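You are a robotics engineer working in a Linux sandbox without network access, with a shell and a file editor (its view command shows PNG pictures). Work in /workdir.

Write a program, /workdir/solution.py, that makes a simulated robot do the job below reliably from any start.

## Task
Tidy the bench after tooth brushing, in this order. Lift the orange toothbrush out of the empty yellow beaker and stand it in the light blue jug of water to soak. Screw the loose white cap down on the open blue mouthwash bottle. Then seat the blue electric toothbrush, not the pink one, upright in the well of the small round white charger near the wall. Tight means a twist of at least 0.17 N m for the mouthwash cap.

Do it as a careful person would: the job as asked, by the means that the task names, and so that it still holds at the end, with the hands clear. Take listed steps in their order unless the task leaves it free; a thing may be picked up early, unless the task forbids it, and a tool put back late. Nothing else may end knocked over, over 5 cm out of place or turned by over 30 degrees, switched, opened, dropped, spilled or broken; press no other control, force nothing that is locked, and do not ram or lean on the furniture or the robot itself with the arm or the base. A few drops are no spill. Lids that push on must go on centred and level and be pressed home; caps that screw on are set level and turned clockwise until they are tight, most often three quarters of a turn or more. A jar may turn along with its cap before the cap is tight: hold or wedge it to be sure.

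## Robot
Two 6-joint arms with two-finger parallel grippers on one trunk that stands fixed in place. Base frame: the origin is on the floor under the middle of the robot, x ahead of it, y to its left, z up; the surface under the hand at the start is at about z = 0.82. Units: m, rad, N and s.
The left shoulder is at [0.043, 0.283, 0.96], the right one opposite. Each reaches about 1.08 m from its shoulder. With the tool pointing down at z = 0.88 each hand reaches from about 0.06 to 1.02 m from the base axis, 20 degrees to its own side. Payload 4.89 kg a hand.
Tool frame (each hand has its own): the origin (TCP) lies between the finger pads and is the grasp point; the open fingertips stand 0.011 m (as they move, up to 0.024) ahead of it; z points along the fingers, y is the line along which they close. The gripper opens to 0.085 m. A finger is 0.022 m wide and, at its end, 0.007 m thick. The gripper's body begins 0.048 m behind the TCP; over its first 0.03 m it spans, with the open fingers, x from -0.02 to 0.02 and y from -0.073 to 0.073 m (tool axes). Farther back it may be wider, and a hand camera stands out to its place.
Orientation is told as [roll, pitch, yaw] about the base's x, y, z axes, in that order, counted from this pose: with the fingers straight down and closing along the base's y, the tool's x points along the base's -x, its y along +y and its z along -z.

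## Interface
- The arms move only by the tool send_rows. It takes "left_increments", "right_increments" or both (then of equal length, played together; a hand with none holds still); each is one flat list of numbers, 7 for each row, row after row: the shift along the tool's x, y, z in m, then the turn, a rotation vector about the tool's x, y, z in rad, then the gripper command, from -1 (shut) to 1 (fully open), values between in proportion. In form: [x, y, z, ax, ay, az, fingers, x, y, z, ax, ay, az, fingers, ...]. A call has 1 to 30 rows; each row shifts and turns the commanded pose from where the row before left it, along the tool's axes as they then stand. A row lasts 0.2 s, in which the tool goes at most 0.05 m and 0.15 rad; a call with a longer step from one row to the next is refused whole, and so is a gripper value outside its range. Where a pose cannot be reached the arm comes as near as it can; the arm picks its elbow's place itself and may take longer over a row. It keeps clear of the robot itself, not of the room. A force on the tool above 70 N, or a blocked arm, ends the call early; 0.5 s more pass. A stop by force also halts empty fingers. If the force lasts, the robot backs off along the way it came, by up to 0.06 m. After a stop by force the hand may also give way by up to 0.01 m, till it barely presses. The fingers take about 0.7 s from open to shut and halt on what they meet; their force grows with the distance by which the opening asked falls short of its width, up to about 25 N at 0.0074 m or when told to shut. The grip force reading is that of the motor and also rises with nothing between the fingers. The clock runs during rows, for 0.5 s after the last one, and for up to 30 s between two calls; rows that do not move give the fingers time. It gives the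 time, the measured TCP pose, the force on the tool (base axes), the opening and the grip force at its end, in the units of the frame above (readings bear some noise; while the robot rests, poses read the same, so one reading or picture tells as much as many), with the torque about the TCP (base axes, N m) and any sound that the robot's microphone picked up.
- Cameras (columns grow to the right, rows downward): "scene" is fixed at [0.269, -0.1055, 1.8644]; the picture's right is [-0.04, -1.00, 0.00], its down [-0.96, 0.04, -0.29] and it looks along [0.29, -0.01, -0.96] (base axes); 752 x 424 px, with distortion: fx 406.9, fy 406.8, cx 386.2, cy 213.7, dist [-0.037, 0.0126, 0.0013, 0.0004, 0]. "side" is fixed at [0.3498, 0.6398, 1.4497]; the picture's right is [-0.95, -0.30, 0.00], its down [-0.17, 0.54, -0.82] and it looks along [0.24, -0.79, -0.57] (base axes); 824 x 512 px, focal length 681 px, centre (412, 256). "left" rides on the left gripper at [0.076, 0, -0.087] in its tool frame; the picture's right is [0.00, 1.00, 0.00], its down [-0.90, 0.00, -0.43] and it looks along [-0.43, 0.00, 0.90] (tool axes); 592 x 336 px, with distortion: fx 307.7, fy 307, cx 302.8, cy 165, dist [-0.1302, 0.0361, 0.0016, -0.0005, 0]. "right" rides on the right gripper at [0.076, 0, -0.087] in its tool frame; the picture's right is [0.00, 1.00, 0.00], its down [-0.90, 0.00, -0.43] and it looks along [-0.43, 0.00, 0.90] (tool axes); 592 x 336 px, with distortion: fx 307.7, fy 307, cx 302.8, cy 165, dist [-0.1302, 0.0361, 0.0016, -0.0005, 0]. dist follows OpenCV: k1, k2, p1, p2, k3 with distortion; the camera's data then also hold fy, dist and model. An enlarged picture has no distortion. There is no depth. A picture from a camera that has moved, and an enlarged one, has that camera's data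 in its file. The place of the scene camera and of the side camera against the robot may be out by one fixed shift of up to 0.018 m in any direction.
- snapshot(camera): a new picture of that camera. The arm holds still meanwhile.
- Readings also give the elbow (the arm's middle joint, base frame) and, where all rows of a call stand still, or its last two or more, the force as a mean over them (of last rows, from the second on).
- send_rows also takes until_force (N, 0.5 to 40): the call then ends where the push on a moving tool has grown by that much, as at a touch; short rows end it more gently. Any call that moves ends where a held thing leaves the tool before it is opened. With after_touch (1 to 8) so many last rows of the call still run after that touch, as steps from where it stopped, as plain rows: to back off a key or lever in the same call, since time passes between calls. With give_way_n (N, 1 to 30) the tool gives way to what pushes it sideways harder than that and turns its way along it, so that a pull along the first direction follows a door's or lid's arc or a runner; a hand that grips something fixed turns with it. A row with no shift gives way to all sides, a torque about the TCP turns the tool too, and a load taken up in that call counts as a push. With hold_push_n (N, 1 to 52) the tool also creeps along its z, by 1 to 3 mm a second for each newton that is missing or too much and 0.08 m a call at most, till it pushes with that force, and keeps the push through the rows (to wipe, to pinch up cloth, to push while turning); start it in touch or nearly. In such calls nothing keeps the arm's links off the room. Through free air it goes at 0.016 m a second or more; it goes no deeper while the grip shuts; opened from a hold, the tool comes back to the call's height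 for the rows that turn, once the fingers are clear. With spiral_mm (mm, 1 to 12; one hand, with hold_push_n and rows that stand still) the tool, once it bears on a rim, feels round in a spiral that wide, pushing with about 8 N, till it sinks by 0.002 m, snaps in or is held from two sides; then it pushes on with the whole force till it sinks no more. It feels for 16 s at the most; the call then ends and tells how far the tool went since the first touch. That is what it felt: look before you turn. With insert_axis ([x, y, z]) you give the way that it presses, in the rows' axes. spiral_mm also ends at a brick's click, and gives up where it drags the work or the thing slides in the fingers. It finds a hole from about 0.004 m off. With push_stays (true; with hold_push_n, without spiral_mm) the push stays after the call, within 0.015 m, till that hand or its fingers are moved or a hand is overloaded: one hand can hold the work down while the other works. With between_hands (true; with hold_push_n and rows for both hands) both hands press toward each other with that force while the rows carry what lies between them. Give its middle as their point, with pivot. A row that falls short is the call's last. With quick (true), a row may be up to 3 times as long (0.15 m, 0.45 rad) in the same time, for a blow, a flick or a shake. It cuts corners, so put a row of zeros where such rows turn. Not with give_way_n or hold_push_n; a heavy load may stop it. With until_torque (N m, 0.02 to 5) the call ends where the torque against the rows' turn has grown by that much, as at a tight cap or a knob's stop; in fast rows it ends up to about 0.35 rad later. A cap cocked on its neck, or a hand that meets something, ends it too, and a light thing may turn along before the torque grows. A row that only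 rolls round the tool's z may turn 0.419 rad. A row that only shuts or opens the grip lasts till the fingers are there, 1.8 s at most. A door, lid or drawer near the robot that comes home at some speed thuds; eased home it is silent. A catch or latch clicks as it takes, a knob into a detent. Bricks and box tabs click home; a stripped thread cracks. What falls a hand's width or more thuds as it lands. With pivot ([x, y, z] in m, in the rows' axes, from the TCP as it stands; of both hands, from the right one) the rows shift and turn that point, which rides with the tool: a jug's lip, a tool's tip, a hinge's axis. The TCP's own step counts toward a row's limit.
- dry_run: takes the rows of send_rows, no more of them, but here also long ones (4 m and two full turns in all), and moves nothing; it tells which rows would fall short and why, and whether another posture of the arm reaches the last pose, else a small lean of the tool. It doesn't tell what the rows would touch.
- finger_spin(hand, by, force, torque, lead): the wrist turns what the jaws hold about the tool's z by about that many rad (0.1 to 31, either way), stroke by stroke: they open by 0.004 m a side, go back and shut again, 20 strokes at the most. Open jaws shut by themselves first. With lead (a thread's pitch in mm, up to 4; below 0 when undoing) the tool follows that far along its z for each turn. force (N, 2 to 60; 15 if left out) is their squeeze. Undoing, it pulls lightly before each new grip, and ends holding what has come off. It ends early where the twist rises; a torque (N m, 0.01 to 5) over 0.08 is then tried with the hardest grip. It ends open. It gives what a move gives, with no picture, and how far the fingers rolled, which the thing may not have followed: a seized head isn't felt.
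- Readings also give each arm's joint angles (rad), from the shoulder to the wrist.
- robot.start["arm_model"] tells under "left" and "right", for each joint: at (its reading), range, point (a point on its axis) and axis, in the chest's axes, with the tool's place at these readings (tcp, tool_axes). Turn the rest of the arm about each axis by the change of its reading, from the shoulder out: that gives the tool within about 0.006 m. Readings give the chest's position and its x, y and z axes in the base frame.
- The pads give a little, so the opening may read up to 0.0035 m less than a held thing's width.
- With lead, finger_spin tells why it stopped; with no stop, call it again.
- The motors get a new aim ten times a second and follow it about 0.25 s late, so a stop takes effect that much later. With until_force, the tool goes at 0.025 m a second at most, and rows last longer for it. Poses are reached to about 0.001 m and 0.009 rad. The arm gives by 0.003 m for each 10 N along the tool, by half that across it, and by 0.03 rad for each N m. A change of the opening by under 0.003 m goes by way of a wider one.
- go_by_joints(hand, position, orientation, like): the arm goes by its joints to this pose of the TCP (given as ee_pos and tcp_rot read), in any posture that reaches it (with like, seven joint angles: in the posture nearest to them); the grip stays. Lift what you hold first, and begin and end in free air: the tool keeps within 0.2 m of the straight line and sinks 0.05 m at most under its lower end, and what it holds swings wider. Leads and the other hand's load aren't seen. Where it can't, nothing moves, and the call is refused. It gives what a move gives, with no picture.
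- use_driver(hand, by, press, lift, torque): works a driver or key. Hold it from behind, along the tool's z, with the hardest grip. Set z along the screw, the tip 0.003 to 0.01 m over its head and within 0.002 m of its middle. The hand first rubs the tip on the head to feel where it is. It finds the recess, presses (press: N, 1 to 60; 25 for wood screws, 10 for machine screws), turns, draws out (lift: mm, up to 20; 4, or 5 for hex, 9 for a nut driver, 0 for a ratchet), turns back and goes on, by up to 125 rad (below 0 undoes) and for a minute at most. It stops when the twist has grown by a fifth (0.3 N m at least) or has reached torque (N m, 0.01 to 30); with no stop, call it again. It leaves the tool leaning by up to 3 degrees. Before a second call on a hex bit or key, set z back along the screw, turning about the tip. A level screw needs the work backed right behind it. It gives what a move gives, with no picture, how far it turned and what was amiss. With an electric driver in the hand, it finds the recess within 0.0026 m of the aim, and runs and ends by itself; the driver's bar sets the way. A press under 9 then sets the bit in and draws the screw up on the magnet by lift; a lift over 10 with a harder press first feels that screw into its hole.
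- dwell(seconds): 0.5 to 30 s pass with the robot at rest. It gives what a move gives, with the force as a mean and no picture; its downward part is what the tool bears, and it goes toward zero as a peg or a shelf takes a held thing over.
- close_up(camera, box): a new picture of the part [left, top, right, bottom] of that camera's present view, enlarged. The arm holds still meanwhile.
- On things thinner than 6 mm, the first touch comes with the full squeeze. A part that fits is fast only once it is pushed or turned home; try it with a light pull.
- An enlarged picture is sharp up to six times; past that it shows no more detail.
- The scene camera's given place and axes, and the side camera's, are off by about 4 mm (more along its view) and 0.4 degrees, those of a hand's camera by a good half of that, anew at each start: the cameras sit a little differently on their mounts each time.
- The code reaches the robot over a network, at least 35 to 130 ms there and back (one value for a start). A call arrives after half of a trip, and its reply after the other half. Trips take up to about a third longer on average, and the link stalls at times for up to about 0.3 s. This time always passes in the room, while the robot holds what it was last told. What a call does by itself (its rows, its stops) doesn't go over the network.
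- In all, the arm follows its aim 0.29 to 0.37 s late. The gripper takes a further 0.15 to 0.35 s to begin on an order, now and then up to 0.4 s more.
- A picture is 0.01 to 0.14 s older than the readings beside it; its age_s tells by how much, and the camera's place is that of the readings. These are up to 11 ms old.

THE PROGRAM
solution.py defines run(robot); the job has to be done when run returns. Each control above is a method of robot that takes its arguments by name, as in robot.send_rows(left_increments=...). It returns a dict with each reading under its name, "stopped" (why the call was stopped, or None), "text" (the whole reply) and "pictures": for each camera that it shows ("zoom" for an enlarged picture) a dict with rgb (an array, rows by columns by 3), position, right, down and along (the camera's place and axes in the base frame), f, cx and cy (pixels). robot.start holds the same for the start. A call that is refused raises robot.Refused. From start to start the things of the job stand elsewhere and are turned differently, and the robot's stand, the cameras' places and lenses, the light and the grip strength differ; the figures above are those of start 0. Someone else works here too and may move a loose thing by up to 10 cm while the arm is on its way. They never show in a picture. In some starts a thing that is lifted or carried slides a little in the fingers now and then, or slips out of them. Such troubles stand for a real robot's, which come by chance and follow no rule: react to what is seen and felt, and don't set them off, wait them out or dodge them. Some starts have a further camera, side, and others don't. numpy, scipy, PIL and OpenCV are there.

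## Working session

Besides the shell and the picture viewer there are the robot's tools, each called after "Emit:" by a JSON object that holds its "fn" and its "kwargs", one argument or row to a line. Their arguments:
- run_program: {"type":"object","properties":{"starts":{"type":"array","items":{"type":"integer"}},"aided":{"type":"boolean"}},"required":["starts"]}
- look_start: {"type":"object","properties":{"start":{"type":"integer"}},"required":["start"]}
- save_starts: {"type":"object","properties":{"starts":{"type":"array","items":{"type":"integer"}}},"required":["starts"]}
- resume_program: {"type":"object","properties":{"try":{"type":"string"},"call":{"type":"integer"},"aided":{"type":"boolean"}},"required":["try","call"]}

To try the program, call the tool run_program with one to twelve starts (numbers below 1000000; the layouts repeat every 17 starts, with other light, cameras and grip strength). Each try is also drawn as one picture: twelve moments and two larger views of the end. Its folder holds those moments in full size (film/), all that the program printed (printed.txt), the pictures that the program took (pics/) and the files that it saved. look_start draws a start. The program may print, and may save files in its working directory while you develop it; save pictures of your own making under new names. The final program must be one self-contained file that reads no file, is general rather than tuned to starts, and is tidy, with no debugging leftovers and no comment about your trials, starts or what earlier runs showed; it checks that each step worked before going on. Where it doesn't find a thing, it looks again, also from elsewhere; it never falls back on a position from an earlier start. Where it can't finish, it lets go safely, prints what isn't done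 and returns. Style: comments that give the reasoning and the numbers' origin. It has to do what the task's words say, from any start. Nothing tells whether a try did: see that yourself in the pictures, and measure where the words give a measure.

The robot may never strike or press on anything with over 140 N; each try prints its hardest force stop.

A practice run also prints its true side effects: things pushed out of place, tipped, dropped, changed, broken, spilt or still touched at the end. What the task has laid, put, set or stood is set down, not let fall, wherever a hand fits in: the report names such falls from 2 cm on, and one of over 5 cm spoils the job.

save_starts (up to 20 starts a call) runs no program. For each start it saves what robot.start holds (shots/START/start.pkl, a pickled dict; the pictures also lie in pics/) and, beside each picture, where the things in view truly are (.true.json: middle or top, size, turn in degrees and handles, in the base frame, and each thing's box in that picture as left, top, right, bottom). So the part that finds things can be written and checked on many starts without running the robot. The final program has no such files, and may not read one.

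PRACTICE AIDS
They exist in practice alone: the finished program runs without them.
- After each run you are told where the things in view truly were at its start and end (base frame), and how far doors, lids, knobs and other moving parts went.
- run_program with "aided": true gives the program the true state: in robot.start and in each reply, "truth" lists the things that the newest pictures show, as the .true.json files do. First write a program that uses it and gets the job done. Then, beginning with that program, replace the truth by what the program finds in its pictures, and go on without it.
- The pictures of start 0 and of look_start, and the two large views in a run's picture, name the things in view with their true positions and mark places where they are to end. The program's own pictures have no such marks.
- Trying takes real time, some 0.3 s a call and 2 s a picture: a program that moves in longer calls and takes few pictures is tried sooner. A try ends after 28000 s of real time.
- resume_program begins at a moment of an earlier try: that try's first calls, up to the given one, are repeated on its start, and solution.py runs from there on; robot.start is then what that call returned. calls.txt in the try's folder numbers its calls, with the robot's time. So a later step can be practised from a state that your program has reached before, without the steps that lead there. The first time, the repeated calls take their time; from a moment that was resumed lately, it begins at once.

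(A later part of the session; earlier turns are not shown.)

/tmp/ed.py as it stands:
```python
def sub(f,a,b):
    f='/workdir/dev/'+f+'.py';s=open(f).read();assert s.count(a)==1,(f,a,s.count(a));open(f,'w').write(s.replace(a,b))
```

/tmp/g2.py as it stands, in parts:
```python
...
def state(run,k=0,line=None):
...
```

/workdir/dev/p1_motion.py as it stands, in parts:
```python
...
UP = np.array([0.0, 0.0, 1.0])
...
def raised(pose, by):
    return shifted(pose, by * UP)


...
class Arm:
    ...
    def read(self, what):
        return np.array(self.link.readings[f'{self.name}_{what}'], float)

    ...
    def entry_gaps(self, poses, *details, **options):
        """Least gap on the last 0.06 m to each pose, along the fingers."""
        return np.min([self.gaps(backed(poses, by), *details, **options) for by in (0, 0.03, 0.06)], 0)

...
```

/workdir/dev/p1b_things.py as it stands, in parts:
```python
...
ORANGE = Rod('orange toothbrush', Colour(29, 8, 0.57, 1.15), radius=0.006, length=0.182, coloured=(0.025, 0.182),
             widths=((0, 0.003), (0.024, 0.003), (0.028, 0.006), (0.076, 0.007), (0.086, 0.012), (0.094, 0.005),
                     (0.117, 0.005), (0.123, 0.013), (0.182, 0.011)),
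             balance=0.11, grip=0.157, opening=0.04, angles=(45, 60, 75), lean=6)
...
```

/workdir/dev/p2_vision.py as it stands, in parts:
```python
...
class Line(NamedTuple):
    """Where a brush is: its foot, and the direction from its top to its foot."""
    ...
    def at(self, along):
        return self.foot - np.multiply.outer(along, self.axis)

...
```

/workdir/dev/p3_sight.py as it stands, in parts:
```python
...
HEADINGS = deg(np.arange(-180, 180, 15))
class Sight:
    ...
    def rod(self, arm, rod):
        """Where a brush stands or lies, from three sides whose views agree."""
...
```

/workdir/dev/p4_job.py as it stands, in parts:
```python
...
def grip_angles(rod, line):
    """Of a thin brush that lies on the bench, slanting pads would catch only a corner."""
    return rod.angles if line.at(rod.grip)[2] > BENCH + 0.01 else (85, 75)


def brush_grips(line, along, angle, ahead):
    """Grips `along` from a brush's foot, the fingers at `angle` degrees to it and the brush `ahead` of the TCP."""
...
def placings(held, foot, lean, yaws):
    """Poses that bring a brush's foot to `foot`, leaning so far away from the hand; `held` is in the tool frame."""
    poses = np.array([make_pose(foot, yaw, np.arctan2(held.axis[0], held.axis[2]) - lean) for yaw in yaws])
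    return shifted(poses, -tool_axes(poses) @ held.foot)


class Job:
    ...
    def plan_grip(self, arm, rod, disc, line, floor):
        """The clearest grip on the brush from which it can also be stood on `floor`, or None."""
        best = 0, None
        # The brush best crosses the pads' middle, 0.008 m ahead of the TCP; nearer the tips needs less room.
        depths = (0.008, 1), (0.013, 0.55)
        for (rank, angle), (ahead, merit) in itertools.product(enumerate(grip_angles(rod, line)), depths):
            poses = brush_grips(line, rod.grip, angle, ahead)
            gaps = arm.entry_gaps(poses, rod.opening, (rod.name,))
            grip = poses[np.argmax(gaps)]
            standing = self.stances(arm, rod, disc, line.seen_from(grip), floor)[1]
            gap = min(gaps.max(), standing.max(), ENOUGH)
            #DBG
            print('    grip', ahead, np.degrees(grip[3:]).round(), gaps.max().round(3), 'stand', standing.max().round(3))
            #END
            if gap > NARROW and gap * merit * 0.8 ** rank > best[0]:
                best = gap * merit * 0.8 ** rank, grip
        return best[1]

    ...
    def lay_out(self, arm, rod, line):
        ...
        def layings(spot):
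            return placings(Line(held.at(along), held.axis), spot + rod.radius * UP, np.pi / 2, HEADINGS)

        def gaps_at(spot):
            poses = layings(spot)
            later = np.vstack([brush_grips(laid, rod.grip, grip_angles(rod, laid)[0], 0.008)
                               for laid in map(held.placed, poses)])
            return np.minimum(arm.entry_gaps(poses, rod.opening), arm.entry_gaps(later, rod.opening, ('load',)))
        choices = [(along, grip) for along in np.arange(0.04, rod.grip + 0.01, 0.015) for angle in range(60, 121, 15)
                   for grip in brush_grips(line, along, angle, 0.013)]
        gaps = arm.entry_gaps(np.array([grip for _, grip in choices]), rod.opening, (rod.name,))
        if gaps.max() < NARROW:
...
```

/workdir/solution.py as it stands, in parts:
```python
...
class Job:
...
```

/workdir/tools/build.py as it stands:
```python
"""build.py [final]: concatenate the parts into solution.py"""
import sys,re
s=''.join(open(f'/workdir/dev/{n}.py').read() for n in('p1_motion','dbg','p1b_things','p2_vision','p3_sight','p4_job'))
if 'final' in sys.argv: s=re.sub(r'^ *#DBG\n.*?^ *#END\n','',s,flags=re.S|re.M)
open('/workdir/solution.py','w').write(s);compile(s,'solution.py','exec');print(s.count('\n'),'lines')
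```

```bash
cd /workdir; cat > /tmp/e3.py <<'EOF'
exec(open('/tmp/ed.py').read())
sub('p4_job', """        # The brush best crosses the pads' middle, 0.008 m ahead of the TCP; nearer the tips needs less room.
        depths = (0.008, 1), (0.013, 0.55)
        for (rank, angle), (ahead, merit) in itertools.product(enumerate(grip_angles(rod, line)), depths):
            poses = brush_grips(line, rod.grip, angle, ahead)
""", """        # The brush best crosses the pads' middle, 0.008 m ahead of the TCP. A grip nearer
        # the fingertips, and then one nearer the brush's top too, needs less room but is less firm.
        holds = (rod.grip, 0.008, 1), (rod.grip, 0.013, 0.55), (rod.grip + 0.008, 0.013, 0.3)
        for (rank, angle), (along, ahead, merit) in itertools.product(enumerate(grip_angles(rod, line)), holds):
            poses = brush_grips(line, along, angle, ahead)
""")
sub('p4_job', """            return placings(Line(held.at(along), held.axis), spot + rod.radius * UP, np.pi / 2, HEADINGS)
""", """            level = np.pi / 2 * np.sign(held.axis[0])
            return placings(Line(held.at(along), held.axis), spot + rod.radius * UP, level, HEADINGS)
""")
sub('p4_job', """            return np.minimum(arm.entry_gaps(poses, rod.opening), arm.entry_gaps(later, rod.opening, ('load',)))
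        choices = [(along, grip) for along in np.arange(0.04, rod.grip + 0.01, 0.015) for angle in range(60, 121, 15)
                   for grip in brush_grips(line, along, angle, 0.013)]
""", """            # The fingertips may reach 0.005 m past a thin brush; then it is they that touch down.
            return np.minimum(arm.entry_gaps(raised(poses, 0.005), rod.opening),
                              arm.entry_gaps(later, rod.opening, ('load',)))
        turned = Line(line.at(rod.length), -line.axis)      # for grips with the camera on the side of its top
        choices = [(along, grip) for along in np.arange(0.04, rod.grip + 0.01, 0.015) for angle in range(60, 121, 15)
                   for way in ((line, along), (turned, rod.length - along)) for grip in brush_grips(*way, angle, 0.013)]
""")
EOF
python3 /tmp/e3.py; cat > /tmp/g5.py <<'EOF'
__name__='x'
exec(open('/tmp/g2.py').read())
job,line=state('036_start402',1); arm=job.arms[1]; rod=ORANGE
turned = Line(line.at(rod.length), -line.axis)
for along in np.arange(0.04, rod.grip + 0.01, 0.015):
    print(along.round(3),[[round(float(arm.entry_gaps(brush_grips(*way,angle,.013),.04,(rod.name,)).max()),3) for angle in range(60,121,15)] for way in ((line, along), (turned, rod.length - along))])
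EOF
python3 /tmp/g5.py
```

```text
0.04 [[-0.019, -0.028, -0.046, -0.055, -0.066], [-0.066, -0.055, -0.033, -0.02, -0.019]]
0.055 [[-0.004, -0.018, -0.041, -0.05, -0.073], [-0.064, -0.043, -0.03, -0.02, -0.004]]
0.07 [[-0.005, -0.008, -0.032, -0.05, -0.08], [-0.064, -0.043, -0.03, -0.011, -0.005]]
0.085 [[-0.012, -0.008, -0.028, -0.05, -0.08], [-0.064, -0.043, -0.026, 0.0, -0.012]]
0.1 [[-0.013, -0.008, -0.028, -0.05, -0.079], [-0.058, -0.038, -0.012, -0.008, -0.013]]
0.115 [[-0.015, -0.012, -0.028, -0.05, -0.069], [-0.048, -0.026, -0.007, -0.012, -0.015]]
0.13 [[-0.012, -0.015, -0.016, -0.04, -0.056], [-0.038, -0.012, -0.012, -0.015, -0.012]]
0.145 [[-0.012, -0.013, -0.013, -0.026, -0.054], [-0.031, -0.012, -0.013, -0.013, -0.012]]
0.16 [[-0.012, -0.012, -0.014, -0.019, -0.043], [-0.02, -0.012, -0.014, -0.012, -0.012]]
```

```bash
cd /workdir; python3 tools/build.py; cat > dev/x9.py <<'EOF'


# practice only: force one lay-out of the orange brush, with the camera on either side; stop after the first step
_plan, _grips = Job.plan_grip, brush_grips
STATE = {}
def plan_grip(self, arm, rod, *a):
    if rod is ORANGE and not STATE:
        STATE['flip'] = self.link.robot.start['pictures']['left']['rgb'].mean() * 1000 % 3 > 1
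        print('FLIP', STATE['flip'])
        return None
    STATE['flip'] = False
    return _plan(self, arm, rod, *a)
def brush_grips(line, along, angle, ahead):
    g = _grips(line, along, angle, ahead)
    if STATE.get('flip') and ahead == .013 and line.axis[1] < 0: g = raised(g, -.2)
    return g
Job.plan_grip = plan_grip
Job.cap_bottle = Job.dock_brush = lambda self: None
EOF
cat dev/x9.py >> solution.py
```

```text
2075 lines
```

Emit:
{"fn": "run_program", "kwargs": {
  "starts": [401,402,403],
  "aided": true
}}

```text
start 401: the program ran to its end; ended at 262 s after 200 calls; force stops 0; side effects: none; picture: runs/037_start401/film.png
truly, at the start (base frame, m): toothbrush middle [0.45, -0.072, 0.918], turned -90.0 degrees; mouthwash bottle middle [0.35, 0.037, 0.874], turned 12.0 degrees; electric toothbrush middle [0.72, 0.2, 0.941], turned -90.0 degrees; toothbrush charger well top [0.812, 0.176, 0.834], turned -119.0 degrees; mouthwash cap middle [0.605, 0.22, 0.982], turned -90.0 degrees; hand soap pump middle [0.604, 0.1, 0.975], slid to -0.0 (shut 0.0, open 0.012); mouthwash bottle middle [0.605, 0.22, 0.904], turned -90.0 degrees; nail polish cap middle [0.6, -0.05, 0.858], turned -90.0 degrees; beaker middle [0.45, -0.07, 0.865], turned -90.0 degrees; wax pot middle [0.64, -0.222, 0.864], turned -110.0 degrees; toothbrush key middle [0.703, 0.2, 0.92], slid to -0.0 (shut 0.0, open 0.003); nail polish bottle middle [0.6, -0.05, 0.837], turned -90.0 degrees; water jug middle [0.428, -0.408, 0.895], turned 3.0 degrees; makeup sponge middle [0.605, -0.35, 0.834]; toothbrush key middle [0.703, 0.135, 0.92], slid to -0.0 (shut 0.0, open 0.003); lipstick cap middle [0.59, -0.42, 0.871], turned -90.0 degrees
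truly, at the end (base frame, m): toothbrush middle [0.408, -0.416, 0.909], turned 84.0 degrees; mouthwash bottle middle [0.35, 0.037, 0.874], turned 12.0 degrees; electric toothbrush middle [0.72, 0.2, 0.941], turned -90.0 degrees; toothbrush charger well top [0.812, 0.176, 0.834], turned -119.0 degrees; water jug middle [0.428, -0.408, 0.895], turned 3.0 degrees; folded glasses middle [0.6, 0.57, 0.841], turned -85.0 degrees; towel tongs middle [0.572, -0.605, 0.828], turned -90.0 degrees; lipstick cap middle [0.59, -0.42, 0.871], turned -90.0 degrees; sprung arm of the tongs middle [0.599, -0.62, 0.828], turned to 12.0 degrees (shut 0.0, open 12.0)
truly, parts that move: hand soap pump slides from 0 (shut) to 12 (open) mm: -0 at the start, -0 to -0 on the way, -0 at the end; toothbrush key slides from 0 (shut) to 3 (open) mm: -0 at the start, -0 to -0 on the way, -0 at the end; wax warmer dial turns from 0 (shut) to 180 (open) degrees: 0 at the start, 0 to 0 on the way, 0 at the end; sprung arm of the tongs turns from 0 (shut) to 12 (open) degrees: 12 at the start, 12 to 12 on the way, 12 at the end; baby oil flip cap turns from 0 (shut) to 150 (open) degrees: -0 at the start, -0 to -0 on the way, -0 at the end; nail lamp key slides from 0 (shut) to 3 (open) mm: -0 at the start, -0 to -0 on the way, -0 at the end; makeup mirror head turns from 0 (shut) to 35 (open) degrees: -0 at the start, -0 to -0 on the way, -0 at the end; straightener arm turns from -9 (shut) to 0 (open) degrees: -9 at the start, -9 to -9 on the way, -9 at the end
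FLIP False
  SLID orange toothbrush [-0.5 -0.7  4.6] t 135.0 w 0.0117 ([0.469, -0.119, 0.988], -147.0, 4)
DONE soak_brush 256.3 25
DONE <lambda> 256.3 25
DONE <lambda> 256.3 25
The bench is tidy.

start 402: the program ran to its end; ended at 289 s after 216 calls; force stops 0; side effects: none; picture: runs/037_start402/film.png
truly, at the start (base frame, m): toothbrush middle [0.45, -0.072, 0.918], turned -90.0 degrees; mouthwash bottle middle [0.602, 0.3, 0.874], turned -122.0 degrees; electric toothbrush middle [0.72, 0.2, 0.941], turned -90.0 degrees; toothbrush charger well top [0.875, 0.175, 0.834], turned -90.0 degrees; mouthwash cap middle [0.605, 0.22, 0.982], turned -90.0 degrees; hand soap pump middle [0.604, 0.1, 0.975], slid to -0.0 (shut 0.0, open 0.012); mouthwash bottle middle [0.605, 0.22, 0.904], turned -90.0 degrees; toothbrush key middle [0.703, 0.2, 0.92], slid to -0.0 (shut 0.0, open 0.003); toothbrush key middle [0.703, 0.135, 0.92], slid to -0.0 (shut 0.0, open 0.003); hand soap bottle middle [0.615, 0.1, 0.886], turned -90.0 degrees; beaker middle [0.45, -0.07, 0.865], turned -90.0 degrees; water jug middle [0.437, -0.281, 0.895], turned 177.0 degrees; nail polish cap middle [0.6, -0.05, 0.858], turned -90.0 degrees; electric toothbrush middle [0.72, 0.135, 0.941], turned -90.0 degrees; mouthwash cap middle [0.42, 0.08, 0.829], turned -90.0 degrees; nail polish bottle middle [0.6, -0.05, 0.837], turned -90.0 degrees
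truly, at the end (base frame, m): toothbrush middle [0.46, -0.284, 0.908], turned 159.0 degrees; mouthwash bottle middle [0.602, 0.3, 0.874], turned -122.0 degrees; electric toothbrush middle [0.72, 0.2, 0.941], turned -90.0 degrees; toothbrush charger well top [0.875, 0.175, 0.834], turned -90.0 degrees; towel tongs middle [0.572, -0.605, 0.828], turned -90.0 degrees; folded glasses middle [0.6, 0.57, 0.841], turned -85.0 degrees; lipstick cap middle [0.59, -0.42, 0.871], turned -90.0 degrees; sprung arm of the tongs middle [0.599, -0.62, 0.828], turned to 12.0 degrees (shut 0.0, open 12.0)
truly, parts that move: hand soap pump slides from 0 (shut) to 12 (open) mm: -0 at the start, -0 to -0 on the way, -0 at the end; toothbrush key slides from 0 (shut) to 3 (open) mm: -0 at the start, -0 to -0 on the way, -0 at the end; sprung arm of the tongs turns from 0 (shut) to 12 (open) degrees: 12 at the start, 12 to 12 on the way, 12 at the end; sun cream flip lid turns from 0 (shut) to 150 (open) degrees: -0 at the start, -0 to -0 on the way, -0 at the end; nail lamp key slides from 0 (shut) to 3 (open) mm: -0 at the start, -0 to -0 on the way, -0 at the end; hand cream flip lid turns from 0 (shut) to 150 (open) degrees: -0 at the start, -0 to -0 on the way, -0 at the end; makeup mirror head turns from 0 (shut) to 35 (open) degrees: -0 at the start, -0 to -0 on the way, -0 at the end; wax warmer dial turns from 0 (shut) to 180 (open) degrees: 0 at the start, 0 to 0 on the way, 0 at the end
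FLIP False
DONE soak_brush 286.3 26
DONE <lambda> 286.3 26
DONE <lambda> 286.3 26
The bench is tidy.

start 403: the program ran to its end; ended at 263 s after 210 calls; force stops 0; side effects: none; picture: runs/037_start403/film.png
truly, at the start (base frame, m): toothbrush middle [0.45, -0.022, 0.918], turned -90.0 degrees; mouthwash bottle middle [0.382, 0.408, 0.874], turned 112.0 degrees; electric toothbrush middle [0.72, 0.25, 0.941], turned -90.0 degrees; toothbrush charger well top [0.85, 0.223, 0.834], turned -98.0 degrees; mouthwash cap middle [0.605, 0.27, 0.982], turned -90.0 degrees; water jug middle [0.491, -0.21, 0.895], turned -74.0 degrees; nail polish cap middle [0.6, 0.0, 0.858], turned -90.0 degrees; mouthwash bottle middle [0.605, 0.27, 0.904], turned -90.0 degrees; beaker middle [0.45, -0.02, 0.865], turned -90.0 degrees; hand soap pump middle [0.604, 0.15, 0.975], slid to -0.0 (shut 0.0, open 0.012); wax pot middle [0.64, -0.172, 0.864], turned -110.0 degrees; nail polish bottle middle [0.6, 0.0, 0.837], turned -90.0 degrees; toothbrush key middle [0.703, 0.25, 0.92], slid to -0.0 (shut 0.0, open 0.003); gel nail tip middle [0.69, 0.017, 0.849], turned -90.0 degrees; gel nail tip middle [0.69, 0.036, 0.849], turned -90.0 degrees; toothbrush key middle [0.703, 0.185, 0.92], slid to -0.0 (shut 0.0, open 0.003)
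truly, at the end (base frame, m): toothbrush middle [0.494, -0.196, 0.909], turned -175.0 degrees; mouthwash bottle middle [0.382, 0.408, 0.874], turned 112.0 degrees; electric toothbrush middle [0.72, 0.25, 0.941], turned -90.0 degrees; toothbrush charger well top [0.85, 0.223, 0.834], turned -98.0 degrees; folded glasses middle [0.6, 0.62, 0.841], turned -85.0 degrees; towel tongs middle [0.572, -0.555, 0.828], turned -90.0 degrees; sprung arm of the tongs middle [0.598, -0.57, 0.828], turned to 12.0 degrees (shut 0.0, open 12.0)
truly, parts that move: hand soap pump slides from 0 (shut) to 12 (open) mm: -0 at the start, -0 to -0 on the way, -0 at the end; toothbrush key slides from 0 (shut) to 3 (open) mm: -0 at the start, -0 to -0 on the way, -0 at the end; wax warmer dial turns from 0 (shut) to 180 (open) degrees: 0 at the start, 0 to 0 on the way, 0 at the end; sprung arm of the tongs turns from 0 (shut) to 12 (open) degrees: 12 at the start, 12 to 12 on the way, 12 at the end; nail lamp key slides from 0 (shut) to 3 (open) mm: -0 at the start, -0 to -0 on the way, -0 at the end; hand cream flip lid turns from 0 (shut) to 150 (open) degrees: -0 at the start, -0 to -0 on the way, -0 at the end; hand cream flip lid turns from 0 (shut) to 150 (open) degrees: -0 at the start, -0 to -0 on the way, -0 at the end; makeup mirror head turns from 0 (shut) to 35 (open) degrees: -0 at the start, -0 to -0 on the way, -0 at the end
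FLIP True
DONE soak_brush 259.4 25
DONE <lambda> 259.4 25
DONE <lambda> 259.4 25
The bench is tidy.
```

```bash
cd /workdir; grep -A3 "  rod orange toothbrush \[" runs/037_start403/dbg.txt | cut -c1-140 | head -5; python3 tools/build.py final; python3 /tmp/unused.py; cp solution.py dev/final_v3.py; diff dev/final_v2.py solution.py
```

```text
  rod orange toothbrush [ 0.4502 -0.1128  0.9118  0.4503 -0.0218  0.9135  0.4503  0.0692  0.9152] ([0.45, -0.022, 0.918], -90.0, 0)
FLIP True
   right travel to [0.45  0.046 0.988] [-90.  -1.] gaps [0.033] t 121.7
     mid_plane [-0.5   0.    0.76  1.  ]
--
1924 lines
undefined set()
305c305,307
<         posts = [post for group in self.posts.values() for post in group]
---
>         # Matching smears a thing's edge by up to 0.012 m, even the thinnest to 0.025 m from
>         # its middle, and it raises the bench a little beside a thing.
>         posts = [(x, y, max(radius, 0.013), top) for group in self.posts.values() for x, y, radius, top in group]
307d308
<         # Matching smears a thing's edge by up to 0.012 m, and raises the bench a little beside it.
622a624
>     lit: float = 0      # its strongest channel in full light, if that outshines the bench's, which is 1
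664c666,667
< ORANGE = Rod('orange toothbrush', Colour(29, 8, 0.52), radius=0.006, length=0.182, coloured=(0.025, 0.182),
---
> # The orange has a saturation of 0.63 to 0.72; the wooden comb has its hue, but only 0.53.
> ORANGE = Rod('orange toothbrush', Colour(29, 8, 0.57, 1.15), radius=0.006, length=0.182, coloured=(0.025, 0.182),
677a681,683
> CLIPPED = 245           # of 255; the grain spreads a channel that is overexposed this far down
> 
> 
705c711,717
<         hue, saturation, _ = cv2.split(cv2.cvtColor(blur(self.rgb, 0.7) / self.arm.tint, cv2.COLOR_RGB2HSV))
---
>         rgb = blur(self.rgb, 0.7)
>         balanced = rgb / self.arm.tint
>         # An overexposed channel reads too low, which turns orange into yellow. It is taken to be as bright as
>         # the brightest, and as the colour is in full light where the green is less than the yellow beaker's.
>         lit = np.float32(colour.lit if colour else 0) * (balanced[..., 1:2] < 0.88)
>         balanced = np.where(rgb > CLIPPED, np.maximum(balanced.max(2, keepdims=True), lit), balanced)
>         hue, saturation, _ = cv2.split(cv2.cvtColor(balanced, cv2.COLOR_RGB2HSV))
856a869,870
>     def brighter(pixels):
>         return np.median(pixels[pixels.sum(1) >= np.percentile(pixels.sum(1), 60)], 0)
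858c872,874
<     return np.median(pixels[pixels.sum(1) > np.percentile(pixels.sum(1), 60)], 0)
---
>     # Where the lit bench is overexposed, its hue is true only in the shade and its level only in the weakest channel.
>     hue = brighter(pixels[pixels.max(1) < CLIPPED])
>     return hue * (brighter(pixels) / hue).max()
1525,1528c1541,1545
<         # The brush best crosses the pads' middle, 0.008 m ahead of the TCP; nearer the tips needs less room.
<         depths = (0.008, 1), (0.013, 0.55)
<         for (rank, angle), (ahead, merit) in itertools.product(enumerate(grip_angles(rod, line)), depths):
<             poses = brush_grips(line, rod.grip, angle, ahead)
---
>         # The brush best crosses the pads' middle, 0.008 m ahead of the TCP. A grip nearer
>         # the fingertips, and then one nearer the brush's top too, needs less room but is less firm.
>         holds = (rod.grip, 0.008, 1), (rod.grip, 0.013, 0.55), (rod.grip + 0.008, 0.013, 0.3)
>         for (rank, angle), (along, ahead, merit) in itertools.product(enumerate(grip_angles(rod, line)), holds):
>             poses = brush_grips(line, along, angle, ahead)
1554c1571,1572
<             return placings(Line(held.at(along), held.axis), spot + rod.radius * UP, np.pi / 2, HEADINGS)
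---
>             level = np.pi / 2 * np.sign(held.axis[0])
>             return placings(Line(held.at(along), held.axis), spot + rod.radius * UP, level, HEADINGS)
1560c1578,1581
<             return np.minimum(arm.entry_gaps(poses, rod.opening), arm.entry_gaps(later, rod.opening, ('load',)))
---
>             # The fingertips may reach 0.005 m past a thin brush; then it is they that touch down.
>             return np.minimum(arm.entry_gaps(raised(poses, 0.005), rod.opening),
>                               arm.entry_gaps(later, rod.opening, ('load',)))
>         turned = Line(line.at(rod.length), -line.axis)      # for grips with the camera on the side of its top
1562c1583
<                    for grip in brush_grips(line, along, angle, 0.013)]
---
>                    for way in ((line, along), (turned, rod.length - along)) for grip in brush_grips(*way, angle, 0.013)]
```

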